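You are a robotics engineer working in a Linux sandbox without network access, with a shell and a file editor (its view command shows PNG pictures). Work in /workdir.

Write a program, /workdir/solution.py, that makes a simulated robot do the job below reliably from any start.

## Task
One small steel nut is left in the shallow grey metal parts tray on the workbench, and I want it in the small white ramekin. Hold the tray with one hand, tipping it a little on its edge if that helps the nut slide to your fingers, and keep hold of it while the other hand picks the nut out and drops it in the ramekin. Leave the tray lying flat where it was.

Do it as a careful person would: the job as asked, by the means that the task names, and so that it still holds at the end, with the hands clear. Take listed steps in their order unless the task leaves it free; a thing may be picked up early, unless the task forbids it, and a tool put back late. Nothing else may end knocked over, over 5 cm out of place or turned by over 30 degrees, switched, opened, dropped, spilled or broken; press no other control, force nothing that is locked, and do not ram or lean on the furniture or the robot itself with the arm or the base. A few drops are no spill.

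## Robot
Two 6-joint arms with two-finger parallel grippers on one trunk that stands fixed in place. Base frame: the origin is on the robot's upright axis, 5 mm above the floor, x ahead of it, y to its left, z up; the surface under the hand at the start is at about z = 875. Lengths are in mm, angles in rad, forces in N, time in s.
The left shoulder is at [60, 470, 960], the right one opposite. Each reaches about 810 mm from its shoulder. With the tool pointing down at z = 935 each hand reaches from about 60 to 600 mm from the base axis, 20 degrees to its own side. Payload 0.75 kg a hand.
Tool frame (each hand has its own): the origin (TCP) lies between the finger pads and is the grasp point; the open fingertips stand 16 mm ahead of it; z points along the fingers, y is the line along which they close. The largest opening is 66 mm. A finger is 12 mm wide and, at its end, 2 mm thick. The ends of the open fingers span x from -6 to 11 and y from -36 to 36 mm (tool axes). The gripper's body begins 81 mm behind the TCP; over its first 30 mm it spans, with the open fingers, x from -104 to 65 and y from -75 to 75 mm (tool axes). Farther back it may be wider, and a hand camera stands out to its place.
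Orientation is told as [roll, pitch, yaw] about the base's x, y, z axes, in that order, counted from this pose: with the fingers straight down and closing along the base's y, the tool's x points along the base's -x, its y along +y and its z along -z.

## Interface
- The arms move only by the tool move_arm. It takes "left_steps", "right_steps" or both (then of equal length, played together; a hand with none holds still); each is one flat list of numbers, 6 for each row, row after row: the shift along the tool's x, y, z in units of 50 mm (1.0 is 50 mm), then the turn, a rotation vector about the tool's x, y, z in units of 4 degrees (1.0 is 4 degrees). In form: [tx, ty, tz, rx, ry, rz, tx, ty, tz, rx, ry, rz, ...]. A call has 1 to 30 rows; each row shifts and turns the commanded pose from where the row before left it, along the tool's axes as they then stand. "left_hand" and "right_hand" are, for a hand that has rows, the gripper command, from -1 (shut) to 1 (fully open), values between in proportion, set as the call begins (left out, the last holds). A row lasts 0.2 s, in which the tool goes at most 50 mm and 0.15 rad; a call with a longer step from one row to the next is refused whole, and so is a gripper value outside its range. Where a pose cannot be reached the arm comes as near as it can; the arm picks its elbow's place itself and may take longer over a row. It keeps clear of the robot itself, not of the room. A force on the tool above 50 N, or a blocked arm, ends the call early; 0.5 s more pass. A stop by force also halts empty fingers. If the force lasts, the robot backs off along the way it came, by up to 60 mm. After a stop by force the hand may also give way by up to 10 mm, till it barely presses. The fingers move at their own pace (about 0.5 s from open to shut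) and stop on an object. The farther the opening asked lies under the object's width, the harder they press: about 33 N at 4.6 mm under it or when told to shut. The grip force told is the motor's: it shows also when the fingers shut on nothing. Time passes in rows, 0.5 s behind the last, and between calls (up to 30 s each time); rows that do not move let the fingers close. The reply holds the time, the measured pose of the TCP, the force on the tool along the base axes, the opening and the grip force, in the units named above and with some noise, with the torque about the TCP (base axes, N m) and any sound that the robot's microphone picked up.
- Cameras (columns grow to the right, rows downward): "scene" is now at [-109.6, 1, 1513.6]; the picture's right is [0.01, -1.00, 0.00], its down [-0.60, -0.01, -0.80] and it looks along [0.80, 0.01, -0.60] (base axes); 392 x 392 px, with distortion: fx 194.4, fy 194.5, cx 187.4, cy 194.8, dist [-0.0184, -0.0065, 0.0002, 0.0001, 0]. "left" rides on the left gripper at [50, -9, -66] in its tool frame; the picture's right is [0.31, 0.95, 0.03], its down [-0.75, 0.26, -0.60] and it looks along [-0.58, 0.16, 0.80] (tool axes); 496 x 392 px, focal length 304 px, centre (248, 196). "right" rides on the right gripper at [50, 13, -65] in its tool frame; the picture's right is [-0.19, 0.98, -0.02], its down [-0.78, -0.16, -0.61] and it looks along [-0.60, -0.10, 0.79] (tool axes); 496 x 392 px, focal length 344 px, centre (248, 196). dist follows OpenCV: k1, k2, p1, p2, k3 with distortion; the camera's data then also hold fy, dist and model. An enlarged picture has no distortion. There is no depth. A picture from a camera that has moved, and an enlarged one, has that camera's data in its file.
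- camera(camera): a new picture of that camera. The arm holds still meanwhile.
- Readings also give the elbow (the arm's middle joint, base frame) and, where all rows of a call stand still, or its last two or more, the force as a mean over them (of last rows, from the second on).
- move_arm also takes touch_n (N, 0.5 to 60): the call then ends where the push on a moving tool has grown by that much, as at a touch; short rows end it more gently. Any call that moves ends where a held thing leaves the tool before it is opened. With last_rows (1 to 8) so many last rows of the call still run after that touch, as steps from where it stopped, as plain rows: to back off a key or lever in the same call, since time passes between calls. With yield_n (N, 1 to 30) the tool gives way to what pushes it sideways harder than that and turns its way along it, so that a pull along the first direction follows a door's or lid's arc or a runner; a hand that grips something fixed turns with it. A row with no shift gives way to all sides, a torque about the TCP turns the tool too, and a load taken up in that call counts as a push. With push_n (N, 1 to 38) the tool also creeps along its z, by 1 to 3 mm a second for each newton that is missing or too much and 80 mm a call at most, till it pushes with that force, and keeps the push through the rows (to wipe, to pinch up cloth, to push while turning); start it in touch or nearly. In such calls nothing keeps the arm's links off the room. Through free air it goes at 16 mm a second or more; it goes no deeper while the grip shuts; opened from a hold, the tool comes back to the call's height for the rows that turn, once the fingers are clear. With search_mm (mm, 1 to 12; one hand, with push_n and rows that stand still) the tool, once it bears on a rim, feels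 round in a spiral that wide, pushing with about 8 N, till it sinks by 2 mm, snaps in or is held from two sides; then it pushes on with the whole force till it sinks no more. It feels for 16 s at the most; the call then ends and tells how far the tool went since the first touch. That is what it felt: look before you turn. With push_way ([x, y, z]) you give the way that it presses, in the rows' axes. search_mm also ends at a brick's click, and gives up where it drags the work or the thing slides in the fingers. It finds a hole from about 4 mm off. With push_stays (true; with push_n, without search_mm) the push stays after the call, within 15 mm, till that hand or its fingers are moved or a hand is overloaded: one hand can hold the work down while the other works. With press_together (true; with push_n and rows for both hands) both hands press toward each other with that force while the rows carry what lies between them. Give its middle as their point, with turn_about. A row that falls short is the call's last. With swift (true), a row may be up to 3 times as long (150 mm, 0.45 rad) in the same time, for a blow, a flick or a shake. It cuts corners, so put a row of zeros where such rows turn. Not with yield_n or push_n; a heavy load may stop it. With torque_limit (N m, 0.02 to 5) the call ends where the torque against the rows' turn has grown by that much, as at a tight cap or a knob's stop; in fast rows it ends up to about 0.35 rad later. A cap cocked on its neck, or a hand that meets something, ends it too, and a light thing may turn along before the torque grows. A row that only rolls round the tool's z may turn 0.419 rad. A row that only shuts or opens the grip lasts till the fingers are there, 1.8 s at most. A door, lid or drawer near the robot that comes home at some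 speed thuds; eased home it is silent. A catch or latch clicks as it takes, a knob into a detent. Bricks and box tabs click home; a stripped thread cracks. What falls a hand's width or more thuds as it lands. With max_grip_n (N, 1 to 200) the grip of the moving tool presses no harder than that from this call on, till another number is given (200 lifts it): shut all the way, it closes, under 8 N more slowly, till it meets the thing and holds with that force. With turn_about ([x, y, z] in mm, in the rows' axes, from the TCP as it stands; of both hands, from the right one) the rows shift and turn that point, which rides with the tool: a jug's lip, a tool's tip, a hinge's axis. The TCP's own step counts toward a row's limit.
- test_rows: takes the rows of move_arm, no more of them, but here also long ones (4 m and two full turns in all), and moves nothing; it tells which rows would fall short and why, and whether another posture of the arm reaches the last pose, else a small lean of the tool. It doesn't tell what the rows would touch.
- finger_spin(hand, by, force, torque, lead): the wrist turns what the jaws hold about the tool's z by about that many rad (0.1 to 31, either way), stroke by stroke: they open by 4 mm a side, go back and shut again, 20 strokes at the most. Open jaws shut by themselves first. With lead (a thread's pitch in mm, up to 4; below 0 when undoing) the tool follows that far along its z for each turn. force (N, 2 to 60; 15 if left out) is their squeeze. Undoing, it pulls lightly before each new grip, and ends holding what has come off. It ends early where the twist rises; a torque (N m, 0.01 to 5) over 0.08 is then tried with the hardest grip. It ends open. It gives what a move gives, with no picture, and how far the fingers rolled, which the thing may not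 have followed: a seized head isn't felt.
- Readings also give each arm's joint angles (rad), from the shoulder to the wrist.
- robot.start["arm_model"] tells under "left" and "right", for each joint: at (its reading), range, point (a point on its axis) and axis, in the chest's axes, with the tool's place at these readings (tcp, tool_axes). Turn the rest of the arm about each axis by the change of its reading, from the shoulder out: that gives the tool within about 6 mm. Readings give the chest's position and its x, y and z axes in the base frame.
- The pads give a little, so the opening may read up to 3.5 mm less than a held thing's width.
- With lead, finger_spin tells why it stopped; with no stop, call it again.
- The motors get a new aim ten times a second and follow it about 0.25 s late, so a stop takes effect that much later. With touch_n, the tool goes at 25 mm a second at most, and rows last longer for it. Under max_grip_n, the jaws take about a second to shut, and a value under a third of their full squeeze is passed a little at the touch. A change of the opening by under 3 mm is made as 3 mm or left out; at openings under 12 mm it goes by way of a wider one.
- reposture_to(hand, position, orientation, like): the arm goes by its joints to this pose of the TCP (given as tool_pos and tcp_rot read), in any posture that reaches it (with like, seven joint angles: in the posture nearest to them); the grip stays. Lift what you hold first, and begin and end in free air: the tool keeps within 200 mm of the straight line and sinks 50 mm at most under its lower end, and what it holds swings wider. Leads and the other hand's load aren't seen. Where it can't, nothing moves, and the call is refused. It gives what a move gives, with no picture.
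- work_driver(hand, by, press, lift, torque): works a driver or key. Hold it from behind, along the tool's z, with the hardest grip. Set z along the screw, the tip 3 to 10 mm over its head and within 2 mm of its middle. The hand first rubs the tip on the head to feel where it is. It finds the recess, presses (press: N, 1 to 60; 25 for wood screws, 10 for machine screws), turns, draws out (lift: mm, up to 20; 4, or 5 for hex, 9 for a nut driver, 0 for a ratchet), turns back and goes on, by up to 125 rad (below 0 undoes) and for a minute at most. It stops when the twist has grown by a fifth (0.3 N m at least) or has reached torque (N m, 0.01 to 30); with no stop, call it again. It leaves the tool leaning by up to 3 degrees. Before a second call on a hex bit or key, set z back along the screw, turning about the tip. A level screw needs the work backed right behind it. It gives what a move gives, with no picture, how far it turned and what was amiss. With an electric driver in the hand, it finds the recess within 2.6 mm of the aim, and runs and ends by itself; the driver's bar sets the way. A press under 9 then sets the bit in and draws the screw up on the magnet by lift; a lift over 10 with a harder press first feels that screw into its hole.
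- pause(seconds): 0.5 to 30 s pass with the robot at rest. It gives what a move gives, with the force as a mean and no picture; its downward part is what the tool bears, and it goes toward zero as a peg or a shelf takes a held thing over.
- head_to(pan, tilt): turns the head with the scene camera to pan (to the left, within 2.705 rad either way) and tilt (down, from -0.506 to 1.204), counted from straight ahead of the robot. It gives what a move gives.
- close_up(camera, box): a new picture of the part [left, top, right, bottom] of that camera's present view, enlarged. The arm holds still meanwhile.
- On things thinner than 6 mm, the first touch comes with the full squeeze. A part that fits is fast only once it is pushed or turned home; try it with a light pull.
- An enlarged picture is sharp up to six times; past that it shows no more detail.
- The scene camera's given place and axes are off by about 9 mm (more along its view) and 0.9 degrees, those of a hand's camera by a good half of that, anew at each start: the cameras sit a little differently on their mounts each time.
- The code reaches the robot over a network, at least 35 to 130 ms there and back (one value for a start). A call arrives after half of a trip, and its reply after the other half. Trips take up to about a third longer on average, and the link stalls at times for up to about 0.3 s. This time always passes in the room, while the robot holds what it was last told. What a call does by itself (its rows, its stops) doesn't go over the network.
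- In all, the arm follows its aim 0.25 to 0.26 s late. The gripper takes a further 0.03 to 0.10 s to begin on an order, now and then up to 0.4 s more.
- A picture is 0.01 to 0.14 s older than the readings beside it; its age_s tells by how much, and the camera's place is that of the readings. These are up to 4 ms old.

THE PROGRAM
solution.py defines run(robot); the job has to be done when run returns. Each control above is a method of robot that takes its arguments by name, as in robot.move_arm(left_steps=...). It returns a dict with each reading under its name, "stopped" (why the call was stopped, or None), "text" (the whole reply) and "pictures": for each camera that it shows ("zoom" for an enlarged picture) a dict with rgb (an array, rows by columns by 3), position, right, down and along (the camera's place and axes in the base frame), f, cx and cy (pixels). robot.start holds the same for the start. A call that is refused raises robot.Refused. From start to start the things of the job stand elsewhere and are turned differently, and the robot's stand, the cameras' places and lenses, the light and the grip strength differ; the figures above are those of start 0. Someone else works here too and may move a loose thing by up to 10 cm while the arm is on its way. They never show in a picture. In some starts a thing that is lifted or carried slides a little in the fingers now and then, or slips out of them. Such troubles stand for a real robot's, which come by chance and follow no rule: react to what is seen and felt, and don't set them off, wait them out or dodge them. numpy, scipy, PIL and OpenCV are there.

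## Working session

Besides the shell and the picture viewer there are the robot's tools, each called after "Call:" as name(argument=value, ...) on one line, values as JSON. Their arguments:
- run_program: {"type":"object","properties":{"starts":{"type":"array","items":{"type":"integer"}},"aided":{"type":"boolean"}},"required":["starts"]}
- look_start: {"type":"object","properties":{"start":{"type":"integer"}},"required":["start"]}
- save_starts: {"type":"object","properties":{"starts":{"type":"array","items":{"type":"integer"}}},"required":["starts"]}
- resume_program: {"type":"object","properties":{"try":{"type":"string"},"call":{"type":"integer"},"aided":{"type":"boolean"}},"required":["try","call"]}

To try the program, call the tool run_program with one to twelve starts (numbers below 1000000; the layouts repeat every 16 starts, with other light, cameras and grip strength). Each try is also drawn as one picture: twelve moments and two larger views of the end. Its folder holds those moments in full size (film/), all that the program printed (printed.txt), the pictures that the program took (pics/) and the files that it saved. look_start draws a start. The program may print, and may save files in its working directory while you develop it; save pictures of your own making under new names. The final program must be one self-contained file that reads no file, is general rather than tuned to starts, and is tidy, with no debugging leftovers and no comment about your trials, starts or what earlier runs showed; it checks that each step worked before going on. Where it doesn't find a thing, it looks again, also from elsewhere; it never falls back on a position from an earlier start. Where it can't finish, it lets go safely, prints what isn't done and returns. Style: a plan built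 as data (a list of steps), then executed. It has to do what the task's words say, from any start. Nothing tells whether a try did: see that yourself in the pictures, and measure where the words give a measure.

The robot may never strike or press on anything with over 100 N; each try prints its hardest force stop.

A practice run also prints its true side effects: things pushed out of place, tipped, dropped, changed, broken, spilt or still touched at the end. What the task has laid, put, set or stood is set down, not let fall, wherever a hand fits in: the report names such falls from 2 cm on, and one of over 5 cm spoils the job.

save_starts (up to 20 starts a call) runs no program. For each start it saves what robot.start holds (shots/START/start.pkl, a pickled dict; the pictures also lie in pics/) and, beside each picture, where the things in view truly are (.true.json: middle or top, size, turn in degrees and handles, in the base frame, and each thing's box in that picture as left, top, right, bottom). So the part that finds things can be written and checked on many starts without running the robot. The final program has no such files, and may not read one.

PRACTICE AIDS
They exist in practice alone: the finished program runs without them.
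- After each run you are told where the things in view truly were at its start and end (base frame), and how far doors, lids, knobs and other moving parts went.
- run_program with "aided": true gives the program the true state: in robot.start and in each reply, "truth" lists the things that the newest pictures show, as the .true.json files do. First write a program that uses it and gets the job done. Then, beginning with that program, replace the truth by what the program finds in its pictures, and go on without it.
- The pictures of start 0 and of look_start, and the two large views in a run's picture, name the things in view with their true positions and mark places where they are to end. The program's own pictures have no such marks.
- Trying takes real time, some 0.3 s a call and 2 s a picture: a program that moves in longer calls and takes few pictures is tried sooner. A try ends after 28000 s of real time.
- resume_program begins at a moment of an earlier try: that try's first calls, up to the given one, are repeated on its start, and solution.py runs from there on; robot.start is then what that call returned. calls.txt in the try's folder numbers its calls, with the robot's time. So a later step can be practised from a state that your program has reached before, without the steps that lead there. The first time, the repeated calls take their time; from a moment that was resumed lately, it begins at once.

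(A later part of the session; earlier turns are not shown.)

```bash
cd /workdir; sed -n 1,520p dev/main.py
```

```text
"""One hand holds the parts tray by its wall while the other moves the nut from the tray into the ramekin.

Things are found by laying their outlines on the pictures. All places are told as the scene camera sees
them; each hand learns how its own readings differ from that by looking at the thing that it goes for.
Lengths are in mm, angles in degrees.
"""
from contextlib import suppress
from copy import copy
from typing import Callable, NamedTuple

import cv2
import numpy as np
from scipy import ndimage
from scipy.optimize import differential_evolution
from scipy.spatial.transform import Rotation

UP = np.array([0.0, 0.0, 1.0])
WORK_AREA = np.array([480.0, 0.0, 875.0])
HEAD_POSES = ((0.0, 0.8), (0.3, 0.7), (-0.3, 0.7), (0.0, 1.0))

TRAY_HALF = np.array([70.0, 100.0])
TRAY_HEIGHT, TRAY_SHEET, TRAY_WALL = 30.0, 1.4, 4.0
RAMEKIN_RIM, RAMEKIN_FOOT, RAMEKIN_BORE, RAMEKIN_HEIGHT, RAMEKIN_FLOOR = 41.5, 38.0, 37.0, 42.0, 5.0
NUT_RADIUS, NUT_HEIGHT, NUT_HOLE = 8.7, 6.5, 3.9
NUT_WIDTHS, WALL_WIDTHS = (4.0, 21.0), (0.8, 7.0)

SHOULDERS = {"left": np.array([60.0, 470.0, 960.0]), "right": np.array([60.0, -470.0, 960.0])}
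LINK, REACH, FULL_REACH = 303.0, 575.0, 594.0
TOOL_DOWN = np.diag([-1.0, 1.0, -1.0])
TIP, WRIST = np.array([3.8, 0.0, 16.0]), np.array([0.0, 0.0, -200.0])
HAND_BALLS = np.array([[4, 0, 0, 12], [2, -18, -38, 24], [2, 18, -38, 24], [52, 0, -78, 19], [30, 0, -100, 22],
                       [-2, -56, -86, 24], [-2, -20, -86, 24], [-2, 20, -86, 24], [-2, 56, -86, 24],
                       [-48, 0, -110, 28], [-84, 0, -108, 30], [0, 0, -145, 46], [0, 0, -180, 44]], float)
FOREARM_RADII = np.array([40.0, 46.0, 54.0, 44.0, 38.0, 38.0, 38.0])
FULL_OPENING, WALL_OPENING, NUT_OPENING, TIGHT_OPENING, SHUT = 66.0, 42.0, 32.0, 26.0, 0.0
GRIP_HEIGHT, DROP_DEPTH, LIFT, SAFE_HEIGHT, SAG = 13.0, 24.0, 66.0, 140.0, 5.0
FIRST_TILT, STEEPEST_TILT, TOUCH_FORCE = 8.0, 24.0, 11.0
LIKELY_NUT, SURE_NUT = 0.21, 0.28
SMALL_RISK, GREAT_RISK = 40.0, 400.0
HOLDS, ATTEMPTS_PER_HOLD = 3, 6


class Setback(Exception):
    """A step did not work out, so the job has to look again and plan anew."""


class Impasse(Setback):
    """A setback that will not clear up while the tray is held as it is."""


# ---------------------------------------------------------------- geometry

class Pose(NamedTuple):
    """A place with three axes; both may be stacked along leading dimensions."""
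    place: np.ndarray
    axes: np.ndarray

    def outer(self, points):
        return np.asarray(points, float) @ self.axes.T + self.place

    def inner(self, points):
        return (points - self.place) @ self.axes

    def shifted(self, by):
        return Pose(self.place + by, self.axes)

    def backed(self, distance):
        return self.shifted(-distance * self.axes[..., 2])

    def carried(self, start, end):
        """This pose, riding on something that goes from one pose to another."""
        return Pose(end.outer(start.inner(self.place)), end.axes @ start.axes.T @ self.axes)

    def way_to(self, end, count):
        swing = turn_of(end.axes @ np.swapaxes(self.axes, -1, -2))
        return [Pose(self.place + share * (end.place - self.place), turn(share * swing) @ self.axes)
                for share in np.linspace(0, 1, count)]


def norm(vectors):
    return np.linalg.norm(vectors, axis=-1)


def unit(vectors):
    return vectors / (norm(vectors)[..., None] + 1e-9)


def level(vectors):
    return vectors * [1, 1, 0]


def turn(degrees):
    return Rotation.from_rotvec(degrees, degrees=True).as_matrix()


def turn_of(axes):
    return Rotation.from_matrix(axes).as_rotvec(degrees=True)


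def yawed(degrees):
    return turn(np.multiply.outer(degrees, UP))


def heading_of(vectors):
    return np.degrees(np.arctan2(vectors[..., 1], vectors[..., 0]))


def aimed(heading, lean):
    """Tool axes whose fingers point down and, by the lean, toward the heading."""
    return yawed(heading) @ turn(np.multiply.outer(lean, [0, -1, 0])) @ TOOL_DOWN


def grid(half_x, half_y, step):
    xs, ys = np.arange(-half_x, half_x + step / 2, step), np.arange(-half_y, half_y + step / 2, step)
    return np.stack(np.meshgrid(xs, ys, [0.0], indexing="ij"), -1).reshape(-1, 3)


def circle(radius, z, sides):
    angles = np.linspace(0, -2 * np.pi, sides + 1)
    return np.c_[radius * np.cos(angles), radius * np.sin(angles), np.full(sides + 1, z)]


def tray_ring(inset, z):
    return np.c_[[[-1, -1], [-1, 1], [1, 1], [1, -1], [-1, -1]] * (TRAY_HALF - inset), np.full(5, z)]


def strokes(corners, length):
    """A polyline cut into short strokes, as an array of pairs of ends."""
    corners = np.array(corners, float)
    points = [corners[:1]]
    for a, b in zip(corners[:-1], corners[1:]):
        points.append(np.linspace(a, b, max(1, round(norm(b - a) / length)) + 1)[1:])
    points = np.concatenate(points)
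    return np.stack([points[:-1], points[1:]], 1)


def finger_outline(side, opening, length):
    """A finger's end as the hand's camera sees it, in the tool frame."""
    y = opening / 2
    line = np.array([[8.7 + 0.204 * length, y + 2.1 + 0.431 * length, 16 - length], [8.7, y + 2.1, 16],
                     [8.7, y, 16], [-1.1, y, 16], [-1.1 - 0.54 * length, y + 0.147 * length, 16 - 1.5 * length]])
    return (line * [1, side, 1])[::-side]


def on_hand(tip, points):
    """Points of the tool frame for a hand whose fingertips have that pose."""
    return (points - TIP) @ np.swapaxes(tip.axes, -1, -2) + tip.place[..., None, :]


def arm_joints(name, tip):
    """The wrist and the elbow."""
    wrist = tip.place + tip.axes @ (WRIST - TIP)
    span = wrist - SHOULDERS[name]
    rise = np.sqrt(np.maximum(LINK ** 2 - norm(span) ** 2 / 4, 0))[..., None]
    return wrist, wrist - span / 2 + rise * unit(UP - unit(span) * unit(span)[..., 2:])


def stretch(name, tip):
    return norm(arm_joints(name, tip)[0] - SHOULDERS[name])


def arm_balls(name, tip):
    """The middles and radii of balls that cover the hand and the forearm."""
    forearm = np.linspace(*arm_joints(name, tip), len(FOREARM_RADII), axis=-2)
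    return np.concatenate([on_hand(tip, HAND_BALLS[:, :3]), forearm], -2), np.r_[HAND_BALLS[:, 3], FOREARM_RADII]


def outside_tray(tray, points):
    """How far points lie outside the tray's outline, seen from above."""
    beyond = abs(tray.inner(points)[..., :2]) - TRAY_HALF
    return norm(np.maximum(beyond, 0)) + np.minimum(beyond.max(-1), 0)


def tipped(tray, tip, downhill, angle):
    """The pose of a hand on the tray once that is tipped on the edge toward one of its own axes."""
    edge = tray.outer(downhill * np.r_[TRAY_HALF, 0])
    tilt = turn(angle * np.cross(UP, tray.axes @ downhill))
    return Pose(edge + (tip.place - edge) @ tilt.T, tilt @ tip.axes)


def outside_ramekin(ramekin, points):
    return norm(level(points - ramekin.place)) - RAMEKIN_RIM


def wall_gap(outside, over_rim):
    """The distance of points from a vessel's wall."""
    return np.hypot(outside + TRAY_WALL / 2, np.maximum(over_rim + TRAY_WALL / 2, 0)) - TRAY_WALL / 2


# ---------------------------------------------------------------- outlines of the things

def facing(sides, eye):
    middles = sides.mean(1)[:, :2]
    return ((eye[:2] - middles) * middles).sum(1) > 0


def tray_model(eye, length=7.0):
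    """The tray's edges as an eye sees them, in the tray's own frame; it is greyer than the wood round it."""
    top, foot = tray_ring(0, TRAY_HEIGHT), tray_ring(0, 0)
    lip, floor = tray_ring(TRAY_SHEET, TRAY_HEIGHT), tray_ring(TRAY_SHEET, TRAY_SHEET)
    inner = np.concatenate([strokes(floor, length)] + [strokes([floor[k], lip[k]], length) for k in range(4)])
    middles = inner.mean(1)
    at_rim = middles + (eye - middles) * (TRAY_HEIGHT - middles[:, 2:]) / (eye[2] - middles[:, 2:])
    edges = [strokes(top, length), strokes(lip, length), inner[(abs(at_rim[:, :2]) < TRAY_HALF - TRAY_SHEET).all(1)]]
    for k in np.flatnonzero(facing(strokes(top, np.inf), eye)):
        edges.append(strokes([top[k], foot[k], foot[k + 1], top[k + 1]], length))
    return {"edges": np.concatenate(edges), "warm": strokes(top, length)}


def ramekin_model(eye, length=6.0):
    """The ramekin's outline; it is lighter and greyer than what lies round it."""
    count = round(2 * np.pi * RAMEKIN_RIM / length)
    rim, foot, bore = (strokes(circle(radius, z, count), np.inf) for radius, z in
                       ((RAMEKIN_RIM, RAMEKIN_HEIGHT), (RAMEKIN_FOOT, 0), (RAMEKIN_BORE, RAMEKIN_HEIGHT)))
    near = facing(rim, eye)
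    outline = np.concatenate([rim[~near], foot[near]])
    return {"warm": outline, "light": np.concatenate([outline[:, ::-1], bore[near]]), "edges": rim}


def nut_model(eye, length=1.5):
    """A hexagon nut about its middle; from one side its hole shows darker than its face."""
    top, foot = circle(NUT_RADIUS, NUT_HEIGHT / 2, 6), circle(NUT_RADIUS, -NUT_HEIGHT / 2, 6)
    near = facing(strokes(foot, np.inf), eye)
    lines = [[top[k], foot[k]] for k in range(6) if near[k] or near[k - 1]]
    lines += [ring[k:k + 2] for ring in (top, foot) for k in range(6) if near[k] or eye[2] / ring[0, 2] > 1]
    edges = np.concatenate([strokes(line, length) for line in lines])
    hole = strokes(circle(NUT_HOLE, NUT_HEIGHT / 2, 6), length)
    return {"edges": np.concatenate([edges, hole]), "light": hole} if unit(eye)[2] > 0.35 else {"edges": edges}


def nut_lies():
    """The ways that a nut can lie, on either face or on edge: the height of its middle, and its turns."""
    for tilt, roll, height, yaws in ((0, 0, NUT_HEIGHT / 2, 60), (180, 0, NUT_HEIGHT / 2, 60),
                                     (90, 0, 0.9 * NUT_RADIUS, 360), (90, 30, 0.95 * NUT_RADIUS, 360)):
        yield height, yawed(np.arange(0, yaws, 20)) @ turn([tilt, 0, 0]) @ yawed(roll)


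def finger_model(opening):
    """Both fingers; they are darker and greyer than what lies behind them."""
    outline = np.concatenate([strokes(finger_outline(side, opening, 30), 2) for side in (-1, 1)]) - TIP
    return lambda eye: {"light": outline, "warm": outline[::2]}


def joined(model):
    """A model's strokes in one array, with the slice that belongs to each image layer."""
    cuts = np.cumsum([0] + [len(part) for part in model.values()])
    return np.concatenate(list(model.values())), list(zip(model, map(slice, cuts, cuts[1:])))


# ---------------------------------------------------------------- pictures

class Fit(NamedTuple):
    score: float
    pose: Pose


def best_of(fits):
    return max(fits, key=lambda fit: fit.score, default=Fit(0.0, None))


def sample(layer, pixels, border=cv2.BORDER_CONSTANT):
    spots = np.clip(pixels, -9, 9999).astype(np.float32).reshape(-1, 2)
    rows = np.pad(spots, ((0, 1024 - len(spots) % 1024), (0, 0))).reshape(-1, 1024, 2)
    values = cv2.remap(layer, rows, None, cv2.INTER_LINEAR, borderMode=border)
    return values.reshape(rows.size // 2, -1)[:len(spots)].reshape(pixels.shape[:-1] + layer.shape[2:])


def disk(size):
    return cv2.getStructuringElement(cv2.MORPH_ELLIPSE, (size, size))


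def sharp_slope(image, along_x):
    """An image's slope without the broad ramps that shadows and the grain of wood make."""
    slope = cv2.Sobel(image, -1, along_x, 1 - along_x) / 8
    ramps = cv2.medianBlur(cv2.resize(slope, None, fx=0.5, fy=0.5, interpolation=cv2.INTER_AREA), 5)
    return slope - cv2.resize(ramps, slope.shape[1::-1])


class View:
    """One picture with its camera and the image layers that outlines are matched to."""

    def __init__(self, picture):
        axes = np.array([picture["right"], picture["down"], picture["along"]], float).T
        self.camera = Pose(np.array(picture["position"], float), axes)
        self.f = float(picture["f"])
        self.centre = np.array([picture["cx"], picture["cy"]]) - 0.5
        self.log = np.log(cv2.GaussianBlur(np.array(picture["rgb"], np.float32), (0, 0), 0.8) + 15)
        self.open = np.ones(self.log.shape[:2], np.float32)
        self.layers = {}

    def project(self, points):
        local = self.camera.inner(points.reshape(-1, 3)).reshape(points.shape)
        return self.centre + self.f * local[..., :2] / np.maximum(local[..., 2:], 1.0)

    def lay(self, shapes):
        """The middles and normals, in pixels, of strokes in space."""
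        ends = self.project(shapes).astype(np.float32)
        along = unit(ends[:, :, 1] - ends[:, :, 0])
        return (ends[:, :, 0] + ends[:, :, 1]) / 2, np.stack([along[..., 1], -along[..., 0]], -1)

    def shows(self, points):
        return sample(self.open, self.project(points)) > 0.5

    def silhouette(self, points, margin):
        mask = np.zeros_like(self.open)
        cv2.fillConvexPoly(mask, cv2.convexHull(self.project(points).round().astype(np.int32)), 1)
        return cv2.dilate(mask, disk(2 * margin + 1))

    def hide_arm(self, name, tip):
        middles, radii = arm_balls(name, tip)
        middles, radii = np.r_[middles, np.linspace(middles[-1], SHOULDERS[name], 7)], np.r_[radii, [60.0] * 7]
        for pixel, depth, radius in zip(self.project(middles), self.camera.inner(middles)[:, 2], radii):
            if depth > radius:
                cv2.circle(self.open, pixel.astype(int).tolist(), int((radius + 14) * self.f / depth), 0, -1)

    def layer(self, kind, blur):
        if (kind, blur) not in self.layers:
            if blur:
                gain = float(np.hypot(1, blur)) if kind == "edges" else 1.0
                made = gain * cv2.GaussianBlur(self.layer(kind, 0), (0, 0), blur)
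            elif kind == "light":
                made = 3 * self.log.mean(2)
            elif kind == "warm":
                made = 3 * (self.log[..., 0] - self.log[..., 2])
            else:
                gx, gy = sharp_slope(self.log, 1), sharp_slope(self.log, 0)
                xx, yy, xy = (gx * gx).mean(2), (gy * gy).mean(2), (gx * gy).mean(2)
                scale = cv2.dilate(xx + yy, np.ones((3, 3))) + 0.02 ** 2 + 4 * np.median(xx + yy)
                made = np.dstack([xx - yy, 2 * xy]) * (self.open / scale)[..., None]
            self.layers[kind, blur] = made
        return self.layers[kind, blur]

    def without_lines(self, length):
        """The same view, blind to edges that run on straight for so many pixels."""
        edges, lines, size = self.layer("edges", 0), 0, 2 * round(length / 2) + 1
        for angle in np.radians(np.arange(0, 180, 6)):
            ends = (size // 2 * (1 + np.outer([1, -1], [-np.sin(angle), np.cos(angle)]))).round().astype(int)
            fit = cv2.dilate(edges @ np.float32([np.cos(2 * angle), np.sin(2 * angle)]), disk(3))
            line = cv2.line(np.zeros((size, size), np.uint8), *ends.tolist(), 1)
            lines = np.maximum(lines, cv2.morphologyEx(fit, cv2.MORPH_OPEN, line))
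        view = copy(self)
        view.layers = {("edges", 0): edges * np.maximum(1 - 1.5 * lines / (norm(edges) + 1e-6), 0)[..., None]}
        return view

    def match(self, kind, spots, normals, blur):
        """How well an edge with that normal fits at each spot: any edge, or a rise of the named layer."""
        layer = self.layer(kind, blur)
        if kind == "edges":
            z = sample(layer, spots)
            return z[..., 0] * (normals[..., 0] ** 2 - normals[..., 1] ** 2) + z[..., 1] * 2 * normals.prod(-1)
        ahead, behind = (sample(layer, spots + way * (blur + 0.7) * normals, cv2.BORDER_REPLICATE) for way in (1, -1))
        return np.tanh(ahead - behind) * sample(self.open, spots)

    def clutter(self, around):
        """The pixels that differ, in colour or by sharp edges, from the bare bench round a place."""
        log = cv2.GaussianBlur(self.log, (0, 0), 1.0)
        traits = np.dstack([np.diff(log), *np.gradient(log.mean(2))])
        places = around + grid(150, 250, 5)
        columns, rows = self.project(places[self.shows(places)]).astype(int).T
        wood = traits[rows, columns]
        usual = np.median(wood, 0)
        weight = np.diag((1.5 * np.median(abs(wood - usual), 0) + 1e-4) ** -2)

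        def oddness(values):
            return np.sqrt(((values - usual) @ weight * (values - usual)).sum(-1))

        for _ in range(3):
            plain = wood[oddness(wood) < 3.5]
            usual, weight = plain.mean(0), np.linalg.pinv(np.cov(plain.T))
        odd = cv2.morphologyEx((oddness(traits) > 5.5).astype(np.uint8), cv2.MORPH_CLOSE, disk(9))
        patches = ndimage.label(odd == 0)[0]
        shares = np.bincount(patches[rows, columns], minlength=patches.max() + 1) / len(rows)
        return cv2.erode(odd | (shares[patches] < 0.02), disk(5)).astype(np.float32)


def align(view, outline, parts, spread, blurs, crowd):
    """Finds the parameters, near zero by their spread, for which an outline lies best on the picture.

    outline(parameters) gives strokes in space; parts pairs each image layer with a slice of those strokes.
    A crowd of guesses slides onto the nearest edges; a second crowd starts around the best of them.
    """
    random, spread = np.random.default_rng(0), np.array(spread, float)
    eye, offsets = np.eye(len(spread)), np.arange(-3.0, 4.0)[:, None, None]

    def laid(guesses):
        return view.lay(outline(guesses * spread))

    def matches(spots, normals, blur):
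        return np.concatenate([view.match(kind, spots[..., part, :], normals[:, part], blur)
                               for kind, part in parts], -1)

    def slide(guesses, blur):
        spots, normals = laid(guesses)
        fits = np.maximum(matches(spots + (blur * offsets)[..., None] * normals, normals, blur), 1e-3)
        votes, strength = (fits * np.exp(-offsets ** 2 / 18)) ** 4, fits.max(0) * (fits.max(0) > 0.02)
        gap = blur * (votes * offsets).sum(0) / votes.sum(0)
        slope = np.stack([((laid(guesses + 0.05 * e)[0] - spots) * normals).sum(-1) / 0.05 for e in eye], -1)
        step = np.zeros_like(guesses)
        for _ in range(3):
            miss = gap - (slope @ step[..., None])[..., 0]
            weighted = (slope * (strength / (blur ** 2 + miss ** 2))[..., None]).transpose(0, 2, 1)
            stiffness = weighted @ slope
            step = np.linalg.solve(stiffness + eye, weighted @ gap[..., None] - guesses[..., None])[..., 0]
        return guesses + step, stiffness

    def scores(guesses, blur):
        spots, normals = laid(guesses)
        return matches(spots, normals, blur).sum(1) / (0.7 * sample(view.open, spots) + 0.3).sum(1)

    best, scatter = np.zeros(len(spread)), eye
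    for _ in range(2):
        guesses = random.multivariate_normal(best, scatter, crowd)
        for blur in blurs:
            guesses = np.r_[guesses, [best]]
            for _ in range(3):
                guesses, stiffness = slide(guesses, blur)
            order = np.argsort(0.003 * (guesses ** 2).sum(1) - scores(guesses, min(blur, 2)))[:len(guesses) // 2]
            guesses, stiffness = guesses[order], stiffness[order]
        best, scatter = guesses[0], np.linalg.inv(stiffness[0] / 20000 + eye)
    return best * spread, float(scores(best[None], blurs[-1])[0])


def fit_model(view, model, guess, shift, twist=(0, 0, 0), size=0.0, pivot=None, blurs=(4, 2, 1), crowd=40):
    """Shifts a modelled thing, and twists and sizes it about a pivot, until it lies on the picture."""
    pivot = guess.place if pivot is None else pivot
    shape, parts = joined(model(guess.inner(view.camera.place)))
    points = guess.outer(shape.reshape(-1, 3)) - pivot

    def outline(p):
        moved = points @ (turn(-p[:, 3:6]) * (1 + p[:, 6, None, None])) + (pivot + p[:, :3])[:, None]
        return moved.reshape(len(p), -1, 2, 3)

    best, score = align(view, outline, parts, [*shift, *twist, size], blurs, crowd)
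    spin = turn(best[3:6])
    return Fit(score, Pose(pivot + spin @ (guess.place - pivot) + best[:3], spin @ guess.axes))


def scan(view, model, length, places, turns, blur, count, apart):
    """The few poses, out of many places and turns, at which a model fits the picture best."""
    places = places[view.shows(places)]
    if not len(places):
        return []
    table = []
    for axes in turns:
        shape, parts = joined(model(Pose(places.mean(0), axes).inner(view.camera.place), length))
        spots, normals = view.lay(shape @ axes.T + places[:, None, None])
        table.append(sum(view.match(kind, spots[:, part], normals[:, part], blur).mean(1) for kind, part in parts))
    scores, best_turns, found = np.max(table, 0), np.argmax(table, 0), []
    for _ in range(count):
        k = scores.argmax()
        found.append(Pose(places[k], turns[best_turns[k]]))
        scores[norm(places - places[k]) < apart] = -np.inf
    return found


# ---------------------------------------------------------------- hands

class Hand:
    """One arm, moved by the pose of its fingertips."""

    def __init__(self, robot, readings, name):
        self.robot, self.readings, self.name = robot, readings, name
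        self.side = np.sign(SHOULDERS[name][1])
        self.shift, self.twist = np.zeros(3), np.eye(3)
        self.lens_error, self.lens_score = np.zeros(3), 0.0
        view = View(robot.start["pictures"][name])
        self.calibrate(view)
        self.lens = self.mount_of(view)
        inward = -55 * self.side
        self.parking = Pose(SHOULDERS[name] + yawed(inward) @ [310, 0, 380], aimed(inward, 55))

    @property
    def width(self):
        return self.readings[f"{self.name}_grip_width"]

    @property
    def upward_force(self):
        return self.readings[f"{self.name}_force"][2]

    @property
    def read_tip(self):
        axes = Rotation.from_euler("xyz", self.readings[f"{self.name}_tcp_rot"]).as_matrix() @ TOOL_DOWN
        return Pose(self.readings[f"{self.name}_tool_pos"] + axes @ TIP, axes)

    @property
    def tip(self):
        return Pose(self.read_tip.place + self.shift, self.read_tip.axes @ self.twist)

    def as_read(self, tip):
        return Pose(tip.place - self.shift, tip.axes @ self.twist.T)

    def reaches(self, tip):
        return stretch(self.name, self.as_read(tip)) < FULL_REACH

    def holds(self, widths):
        return widths[0] < self.width < widths[1] and self.readings[f"{self.name}_grip_force"] > 5

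    def calibrate(self, view):
        """Learns from the open fingers where the camera sits on its bracket."""
        fit = fit_model(view, finger_model(self.width), self.read_tip, (5, 5, 5), blurs=(8, 4, 2, 1))
        if fit.score > self.lens_score:
            self.lens_error, self.lens_score = self.read_tip.inner(fit.pose.place), fit.score

    def mount_of(self, view):
        tip = self.read_tip
        return Pose(tip.inner(view.camera.place) - self.lens_error, tip.axes.T @ view.camera.axes)

    def look(self, other):
        picture = self.robot.camera(camera=self.name)["pictures"][self.name]
        if self.width > FULL_OPENING - 3:
            self.calibrate(View(picture))
        view, tip = View(picture), self.tip
        self.lens = self.mount_of(view)
        view.camera = Pose(tip.outer(self.lens.place), tip.axes @ self.lens.axes)
        for side in (-1, 1):
            root = [[-25, side * (self.width / 2 + 40), -66], [22, side * (self.width / 2 + 40), -45]]
            view.open *= 1 - view.silhouette(on_hand(tip, np.r_[finger_outline(side, self.width, 55), root]), 4)
        view.hide_arm(other.name, other.tip)
        return view
```

```bash
cd /workdir; sed -n 520,900p dev/main.py
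```

```text
    def viewpoint(self, place, heading):
        """The pose from which the camera sees all round a place, over and between the open fingers."""
        to_tips = self.lens.inner(np.zeros(3))
        ray = self.lens.axes @ unit(np.array([to_tips[0] / to_tips[2], -0.19, 1]))
        axes = aimed(heading, np.clip(41 - np.degrees(np.arccos(ray[2])), 10, 25))
        ray = axes @ ray
        return Pose(place - ray * np.maximum(265, -195 / ray[..., 2:]) - axes @ self.lens.place, axes)

    def settle(self, thing, seen):
        """Corrects the hand's own pose so that a thing lies where it is known to, not where it was seen."""
        tip, read = self.tip.carried(seen, thing), self.read_tip
        self.shift, self.twist = tip.place - read.place, read.axes.T @ tip.axes

    def send(self, rows, opening=None):
        order = {f"{self.name}_steps": np.ravel(rows).tolist()}
        if opening is not None:
            order[f"{self.name}_hand"] = opening / 33 - 1
        try:
            self.readings.update(self.robot.move_arm(**order))
        except self.robot.Refused as refusal:
            raise Setback(f"a move of the {self.name} hand was refused: {refusal}") from refusal
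        if self.readings["stopped"]:
            raise Setback(self.readings["stopped"])

    def drive(self, target, pace, opening=None):
        """Commands, in a straight line, the whole way from where the fingertips are read to a target."""
        here, there = self.read_tip, self.as_read(target)
        way = (there.place - there.axes @ TIP) - (here.place - here.axes @ TIP)
        swing = turn_of(here.axes.T @ there.axes)
        count = int(np.clip(np.ceil(max(norm(way) / pace, norm(swing) / 7.5)), 1, 30))
        shifts = way @ here.axes @ turn(np.outer(np.arange(count), swing / count))
        self.send(np.c_[shifts / 50, np.tile(swing / 4, (count, 1))] / count, opening)

    def go(self, target, within, pace=15, opening=None):
        """Drives to a target, or as near as the arm stretches, until the soft joints have followed."""
        inward = unit(level(SHOULDERS[self.name] - target.place))
        for _ in range(100):
            if not self.reaches(target):
                target = target.shifted(2 * inward)
        last_miss, in_vain = np.inf, 0.0
        for _ in range(5):
            self.drive(target, pace, opening)
            miss = norm(self.tip.place - target.place)
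            if miss < within or last_miss - 1 < miss < 1.5 * within:
                return
            in_vain += miss * (miss > min(last_miss - 1, 55))
            if in_vain > 20:
                break
            last_miss = miss
        raise Setback(f"the {self.name} hand did not get where it was sent")

    def touch_down(self, target):
        """Lowers the fingertips to a target and on until they bear on something, and takes that for its height."""
        friction = max(self.upward_force, -2)
        self.drive(target.shifted(-5 * UP), 8)
        for _ in range(4):
            if self.upward_force < friction + TOUCH_FORCE:
                self.drive(target.shifted((self.tip.place - target.place - 6) * UP), 8)
        self.shift[2] += target.place[2] - self.tip.place[2]

    def grip(self, opening):
        for _ in range(4):
            before = self.width
            self.send(np.zeros((2, 6)), opening)
            if abs(self.width - before) < 0.5 or (opening and abs(self.width - opening) < 3):
                return

    def draw_back(self, distance, within):
        """Backs away along the fingers, first taking up the slack by which the arm sags when it rises."""
        start = self.tip
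        self.drive(start.shifted(22 * UP), 22)
        self.go(start.backed(distance), within, 20)

    def park(self):
        if norm(self.parking.place - self.tip.place) > 45:
            self.go(self.parking, 45, 40)


# ---------------------------------------------------------------- what is on the bench

class Scene:
    """The tray, the ramekin, the nut and the room that other things take up."""
    CELL, CELLS = 6.0, (92, 151, 50)

    def __init__(self, robot, hands):
        self.robot, self.hands = robot, hands
        self.head = self.frame = self.bench = None
        self.tray = self.ramekin = self.nut = None
        self.covered = np.zeros(self.CELLS, bool)
        self.known = np.zeros(self.CELLS[:2], bool)
        self.air_gaps = self.floor_gaps = None

    def turn_head(self, head):
        if head != self.head:
            self.robot.head_to(pan=head[0], tilt=head[1])
            self.head, self.frame = head, View(self.robot.camera(camera="scene")["pictures"]["scene"])

    def zoom(self, place, half):
        side = min(self.frame.open.shape)
        radius = min(half * self.frame.f / self.frame.camera.inner(place)[2], side / 2)
        middle = np.clip(self.frame.project(place), radius, side - radius)
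        box = [int(edge) for edge in np.r_[middle - radius, middle + radius]]
        view = View(self.robot.close_up(camera="scene", box=box)["pictures"]["zoom"])
        for hand in self.hands:
            view.hide_arm(hand.name, hand.tip)
        return view

    def fit_tray(self, guess, shift=6, twist=3):
        rise = 8 if self.bench is None else 0
        return fit_model(self.zoom(guess.place, 160), tray_model, guess, (shift + rise, shift, rise), (0, 0, twist),
                         crowd=100)

    def follow_tray(self):
        """Measures anew a tray that a hand holds and partly hides."""
        fit = self.fit_tray(self.tray, 8, 4)
        if fit.score < 0.35:
            raise Impasse("the tray is not at the hand")
        self.move_tray(fit.pose)

    def find_tray(self, wide, middle):
        guesses = scan(wide, tray_model, 25, middle + grid(280, 450, 9), yawed(np.arange(-90, 90, 9)), 3, 3, 75)
        rough = best_of(fit_model(wide, tray_model, guess, (12, 12, 0), (0, 0, 7)) for guess in guesses)
        fit = self.fit_tray(rough.pose) if guesses else rough
        if fit.score > 0.44:
            self.tray, self.bench = fit.pose, fit.pose.place[2]
        return fit.score > 0.44

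    def find_ramekin(self, wide, middle):
        guesses = scan(wide, ramekin_model, 15, level(middle) + self.bench * UP + grid(280, 450, 7), yawed([0]), 2, 4, 45)
        rough = best_of(fit_model(wide, ramekin_model, guess, (8, 8, 0), crowd=16) for guess in guesses)
        fit = fit_model(self.zoom(rough.pose.place, 130), ramekin_model, rough.pose, (5, 5, 0)) if guesses else rough
        if fit.score > 0.5:
            self.ramekin = fit.pose
        return fit.score > 0.5

    def survey(self, tray_is_held):
        """Finds the tray and the ramekin, turning the head if need be, and maps everything else."""
        for head in sorted(HEAD_POSES, key=lambda pose: pose != self.head):
            self.turn_head(head)
            middle = yawed(np.degrees(head[0])) @ level(WORK_AREA) + UP * (self.bench or WORK_AREA[2])
            wide = self.zoom(middle, 480)
            if tray_is_held:
                self.follow_tray()
            if (tray_is_held or self.find_tray(wide, middle)) and self.find_ramekin(wide, middle):
                self.map_clutter(wide)
                return
        self.turn_head(HEAD_POSES[0])
        raise Impasse("the tray and the ramekin are not both to be seen")

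    @property
    def corner(self):
        return np.array([250.0, -450.0, self.bench])

    def map_clutter(self, view):
        """Takes each spot of the bench to be filled as high up as something covers the bench behind it."""
        cells = self.corner + self.CELL * np.moveaxis(np.indices(self.CELLS), 0, -1)
        pixels, shown = view.project(cells), view.shows(cells)
        tray = self.tray.outer(np.r_[tray_ring(0, 0), tray_ring(0, TRAY_HEIGHT)])
        ramekin = self.ramekin.outer(np.r_[circle(RAMEKIN_RIM, 0, 16), circle(RAMEKIN_RIM, RAMEKIN_HEIGHT, 16)])
        known = np.maximum(view.silhouette(tray, 5), view.silhouette(ramekin, 5))
        clutter = view.clutter((self.tray.place + self.ramekin.place) / 2)
        self.covered = np.where(shown, sample(clutter, pixels) > 0.5, self.covered)
        self.known = np.where(shown[..., 0], sample(known, pixels[:, :, 0]) > 0.5, self.known)
        filled = np.logical_and.accumulate(self.covered, 2) & ~self.known[..., None]
        feet = ndimage.binary_opening(filled[..., 0], np.ones((3, 3)))
        bulk = ndimage.binary_opening(filled, disk(7)[..., None])
        self.floor_gaps = self.CELL * (ndimage.distance_transform_edt(~feet) - ndimage.distance_transform_edt(feet))
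        self.air_gaps = self.CELL * (ndimage.distance_transform_edt(~bulk) - ndimage.distance_transform_edt(bulk))

    def cells(self, points):
        return np.moveaxis((points - self.corner) / self.CELL, -1, 0)

    def air_gap(self, points):
        """The distance of points from the other things."""
        return ndimage.map_coordinates(self.air_gaps, self.cells(points), order=1, cval=200.0) - self.CELL / 2

    def floor_gap(self, points):
        """The distance of spots on the bench from the feet of other things; there is none off the map."""
        return ndimage.map_coordinates(self.floor_gaps, self.cells(points)[:2], order=1, cval=-20.0) - self.CELL / 2

    def resting(self, places):
        """Those of the places where the nut has room, each at the height of what it would lie on."""
        tray, ramekin = outside_tray(self.tray, places), outside_ramekin(self.ramekin, places)
        heights = self.bench + TRAY_WALL * (tray < 0) + RAMEKIN_FLOOR * (ramekin < 0)
        return np.c_[places[:, :2], heights][(abs(tray + 2) > 4) & (abs(ramekin + 4) > 4)]

    def in_sight(self, view, points):
        """Which points nothing hides from a camera."""
        rays = view.camera.place - points
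        clear = (self.air_gap(np.linspace(points, points + 0.6 * rays, 7)) > 0).all(0)
        for outside, vessel, rim in ((outside_tray, self.tray, TRAY_HEIGHT),
                                     (outside_ramekin, self.ramekin, RAMEKIN_HEIGHT)):
            at_rim = points + rays * (self.bench + rim - points[..., 2:]) / rays[..., 2:]
            sides = outside(vessel, np.linspace(points, at_rim, 4)) > 0
            clear &= (sides == sides[0]).all(0)
        return clear

    def find_nut(self, view, places, blur):
        """The best fit of a nut on any of the places; only those with many short edges are tried."""
        span = 2.9 * NUT_RADIUS * view.f / norm(places.mean(0) - view.camera.place)
        view, fits = view.without_lines(span), []
        detail = cv2.GaussianBlur(norm(view.layer("edges", 0)) ** 2, (0, 0), span / 4)
        for height, turns in nut_lies():
            middles = places[self.in_sight(view, places + 2 * height * UP)] + height * UP
            middles = middles[np.argsort(-sample(detail, view.project(middles)))[:3000]]
            for guess in scan(view, nut_model, 3, middles, turns, blur, 6, 4.5):
                fit = fit_model(view, nut_model, guess, (1.5, 1.5, 0), (0, 0, 15), 0.06, None, (blur, 0.55 * blur), 16)
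                fits.append(Fit(fit.score, fit.pose.shifted(-height * UP)))
        return best_of(fits)

    def nut_areas(self):
        """Where to look for the nut, the likeliest area first, each with the half width of a picture of it."""
        between = (self.tray.place + 2 * self.ramekin.place) / 3
        return [(self.resting(self.tray.outer(grid(62, 92, 1.5))), 140),
                (self.resting(self.ramekin.outer(grid(30, 30, 1.5))), 130),
                (self.resting(between + grid(180, 180, 2)), 190)]

    def opening_for_nut(self):
        room = min(abs(outside_tray(self.tray, self.nut)), outside_ramekin(self.ramekin, self.nut))
        return float(np.clip(room - TRAY_WALL, TIGHT_OPENING, NUT_OPENING))

    def way_to_fingers(self, holder):
        """The way, in the tray's frame, from the nut to where it is best picked: near the middle, off the holder."""
        return self.tray.inner(self.tray.place + [8, -25 * holder.side, 0]) - level(self.tray.inner(self.nut))

    def in_ramekin(self, place):
        return outside_ramekin(self.ramekin, place) < 0

    def move_tray(self, tray):
        if self.nut is not None and outside_tray(self.tray, self.nut) < 0:
            self.nut = tray.outer(self.tray.inner(self.nut))
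        self.tray = tray


# ---------------------------------------------------------------- where the hands go

class Stance(NamedTuple):
    """The pose of the hand on the tray, a slide of the tray, and the other hand's poses at the nut and ramekin."""
    grip: Pose
    slide: np.ndarray
    pick: Pose
    drop: Pose


class Choice(NamedTuple):
    """A stance for picking the nut up or, with a way downhill, for tipping the tray."""
    cost: float
    risk: float
    holder: Hand
    stance: Stance
    downhill: np.ndarray | None


def lack(gaps, wanted):
    """Squared shortfalls, summed over all but the first dimension."""
    return (np.maximum(wanted - gaps, 0) ** 2).reshape(len(gaps), -1).sum(1)


def arm_risk(scene, hand, tip, slide):
    """How badly stacked poses bend the wrist or crowd the things, with the tray slid by that much."""
    wrist, elbow = arm_joints(hand.name, tip)
    bend = np.degrees(np.arccos((unit(wrist - elbow) * tip.axes[..., 2]).sum(-1)))
    middles, radii = arm_balls(hand.name, tip)
    body, size = middles[:, 3:9], radii[3:9]
    height = body[..., 2] - scene.bench
    tray = wall_gap(outside_tray(scene.tray, body - slide[:, None]), height - TRAY_HEIGHT)
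    ramekin = wall_gap(outside_ramekin(scene.ramekin, body), height - RAMEKIN_HEIGHT)
    return (lack(np.minimum(bend - 25, 118 - bend), 0) + lack(np.minimum(np.minimum(tray, ramekin), height) - size, 10)
            + 0.1 * lack(scene.air_gap(middles) - radii, 30))


def reach_risk(hand, tip):
    return lack(REACH - stretch(hand.name, hand.as_read(tip)), 0)


def holding_risk(scene, holder, stance):
    grip, slide, still = stance.grip, stance.slide, np.zeros_like(stance.slide)
    rim = scene.tray.outer(strokes(tray_ring(0, 0), 25)[:, 0])
    swept = rim + np.linspace(still, slide, 6, axis=1)[:, :, None]
    gaps = np.minimum(scene.floor_gap(swept), outside_ramekin(scene.ramekin, swept)).min(2)
    return (2 * lack(gaps.min(1), np.minimum(gaps[:, 0], 16))
            + reach_risk(holder, grip) + reach_risk(holder, grip.shifted(slide))
            + arm_risk(scene, holder, grip, still) + arm_risk(scene, holder, grip.backed(100), still)
            + arm_risk(scene, holder, holder.viewpoint(scene.tray.place, heading_of(-grip.axes[..., 0])), still)
            + arm_risk(scene, holder, grip.shifted(slide), slide))


def crowding_risk(hand, tip, other, other_tip):
    (middles, radii), others = arm_balls(hand.name, tip), arm_balls(other.name, other_tip)[0]
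    apart = norm(middles[:, :16, None] - others[..., None, :16, :]) - radii[:16, None] - radii[:16]
    return 0.5 * lack(apart.min((1, 2)), 30)


def wall_risk(scene, stance, lines):
    """How badly a wall cuts lines of the tool frame that go out from the picker's fingertips at the nut."""
    points = on_hand(stance.pick, np.concatenate([[TIP]] + [strokes(line, 5)[:, 0] for line in lines]))
    risk, height = 0, points[..., 2] - scene.bench
    for outside, rim in ((outside_tray(scene.tray, points - stance.slide[:, None]), TRAY_HEIGHT),
                         (outside_ramekin(scene.ramekin, points), RAMEKIN_HEIGHT)):
        beside = np.sign(outside[:, :1]) * (outside + TRAY_WALL / 2) - TRAY_WALL / 2
        risk += 5 * lack(np.maximum(beside, height - rim).min(1), 5)
    return risk


def nut_risk(scene, picker, stance):
    """How badly the walls hinder the fingers or the camera, or the sliding tray runs into a fallen nut."""
    fingers = [finger_outline(side, scene.opening_for_nut(), 42) for side in (-1, 1)]
    sight_line = TIP + [[NUT_RADIUS / 2, 0, -NUT_HEIGHT], 0.5 * (picker.lens.place - 45 * UP)]
    risk = wall_risk(scene, stance, fingers) + 0.3 * wall_risk(scene, stance, [sight_line])
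    if outside_tray(scene.tray, scene.nut) > 0:
        gaps = outside_tray(scene.tray, scene.nut - np.linspace(0, stance.slide, 6, axis=1))
        risk += 2 * lack(gaps.min(1), np.minimum(gaps[:, 0], 20))
    return risk


def picking_risk(scene, holder, picker, stance):
    pick, drop, slide = stance.pick, stance.drop, stance.slide
    lifted, poised = pick.backed(LIFT), drop.backed(LIFT)
    risk = nut_risk(scene, picker, stance) + sum(reach_risk(picker, tip) for tip in (pick, lifted, poised, drop))
    viewpoint = picker.viewpoint(scene.tray.place + slide, heading_of(-pick.axes[..., 0]))
    for tip in [viewpoint, pick.backed(100), pick, *lifted.way_to(poised, 5), drop]:
        risk += arm_risk(scene, picker, tip, slide) + crowding_risk(picker, tip, holder, stance.grip.shifted(slide))
    return risk


def search_headings(scene, hand, other, place):
    """Up to three headings, as far apart as is safe, from which a hand can look at a place."""
    headings = heading_of(place - SHOULDERS[hand.name]) + np.arange(-70, 71, 10)
    tips = hand.viewpoint(place, headings)
    risk = (arm_risk(scene, hand, tips, np.zeros((1, 3))) + crowding_risk(hand, tips, other, other.tip)
            + 0.02 * reach_risk(hand, tips))
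    safe = headings[risk < 60]
    return np.unique(safe[[0, len(safe) // 2, -1]]) if len(safe) else safe


def tipping_risk(scene, holder, stance, downhill):
    tip = tipped(scene.tray, stance.grip, downhill, STEEPEST_TILT - 4).shifted(stance.slide)
    return 0.3 * reach_risk(holder, tip) + arm_risk(scene, holder, tip, stance.slide)


def grips_on_wall(tray, holder, along, lean):
    """Poses on the wall that is on the holder's own side; from any other its elbow would swing far out."""
    walls = strokes(tray.outer(tray_ring(TRAY_WALL / 2, GRIP_HEIGHT)), np.inf)
    a, b = walls[np.argmax(holder.side * unit(walls.mean(1) - tray.place)[:, 1])]
    way = unit(b - a) * np.sign(b[0] - a[0])
    return Pose((a + b) / 2 + np.outer(along, way) * (norm(b - a) / 2 - 32), aimed(heading_of(way), lean))


def choose_stance(scene, holder, holds, picker=None, downhill=None):
    """The safest, plainest stance to hold the tray, and to pick from it or tip it; a hold that exists is kept."""
    def stances(p):
        along, grip_lean, slide_x, slide_y, pick_turn, pick_lean, drop_turn, drop_lean = p
        zero = np.zeros((len(along), 3))
        slide = np.c_[slide_x, slide_y, zero[:, 0]]
        if holds:
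            grip = Pose(holder.tip.place + zero, holder.tip.axes + zero[:, None])
        else:
            grip = grips_on_wall(scene.tray, holder, along, grip_lean)
        if picker is None:
            return Stance(grip, slide, grip, grip)
        nut = scene.nut + slide * (outside_tray(scene.tray, scene.nut) < 0)
        mouth, shoulder = scene.ramekin.place + RAMEKIN_HEIGHT * UP, SHOULDERS[picker.name]
        drop = Pose(mouth, aimed(heading_of(mouth - shoulder) + drop_turn, drop_lean)).backed(-DROP_DEPTH)
        return Stance(grip, slide, Pose(nut, aimed(heading_of(nut - shoulder) + pick_turn, pick_lean)), drop)

    def risks(p):
        stance = stances(p)
        risk = holding_risk(scene, holder, stance)
        if picker is not None:
            roll = heading_of(-stance.pick.axes[..., 0]) - heading_of(-stance.drop.axes[..., 0])
            risk += picking_risk(scene, holder, picker, stance) + lack(150 - np.maximum(abs(roll), abs(p[4] - p[6])), 0)
        if downhill is not None:
            risk += tipping_risk(scene, holder, stance, downhill)
        return risk

    def costs(p):
        leans, turns = p[[1, 5, 7]] - 20, p[[4, 6]]
        return risks(p) + 0.5 * np.hypot(p[2], p[3]) + 0.04 * (leans ** 2).sum(0) + 0.004 * (turns ** 2).sum(0)

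    bounds = [(-1, 0.2), (5, 42), (-230, 120), (-200, 200), (-120, 120), (-15, 31), (-100, 100), (0, 38)]
```

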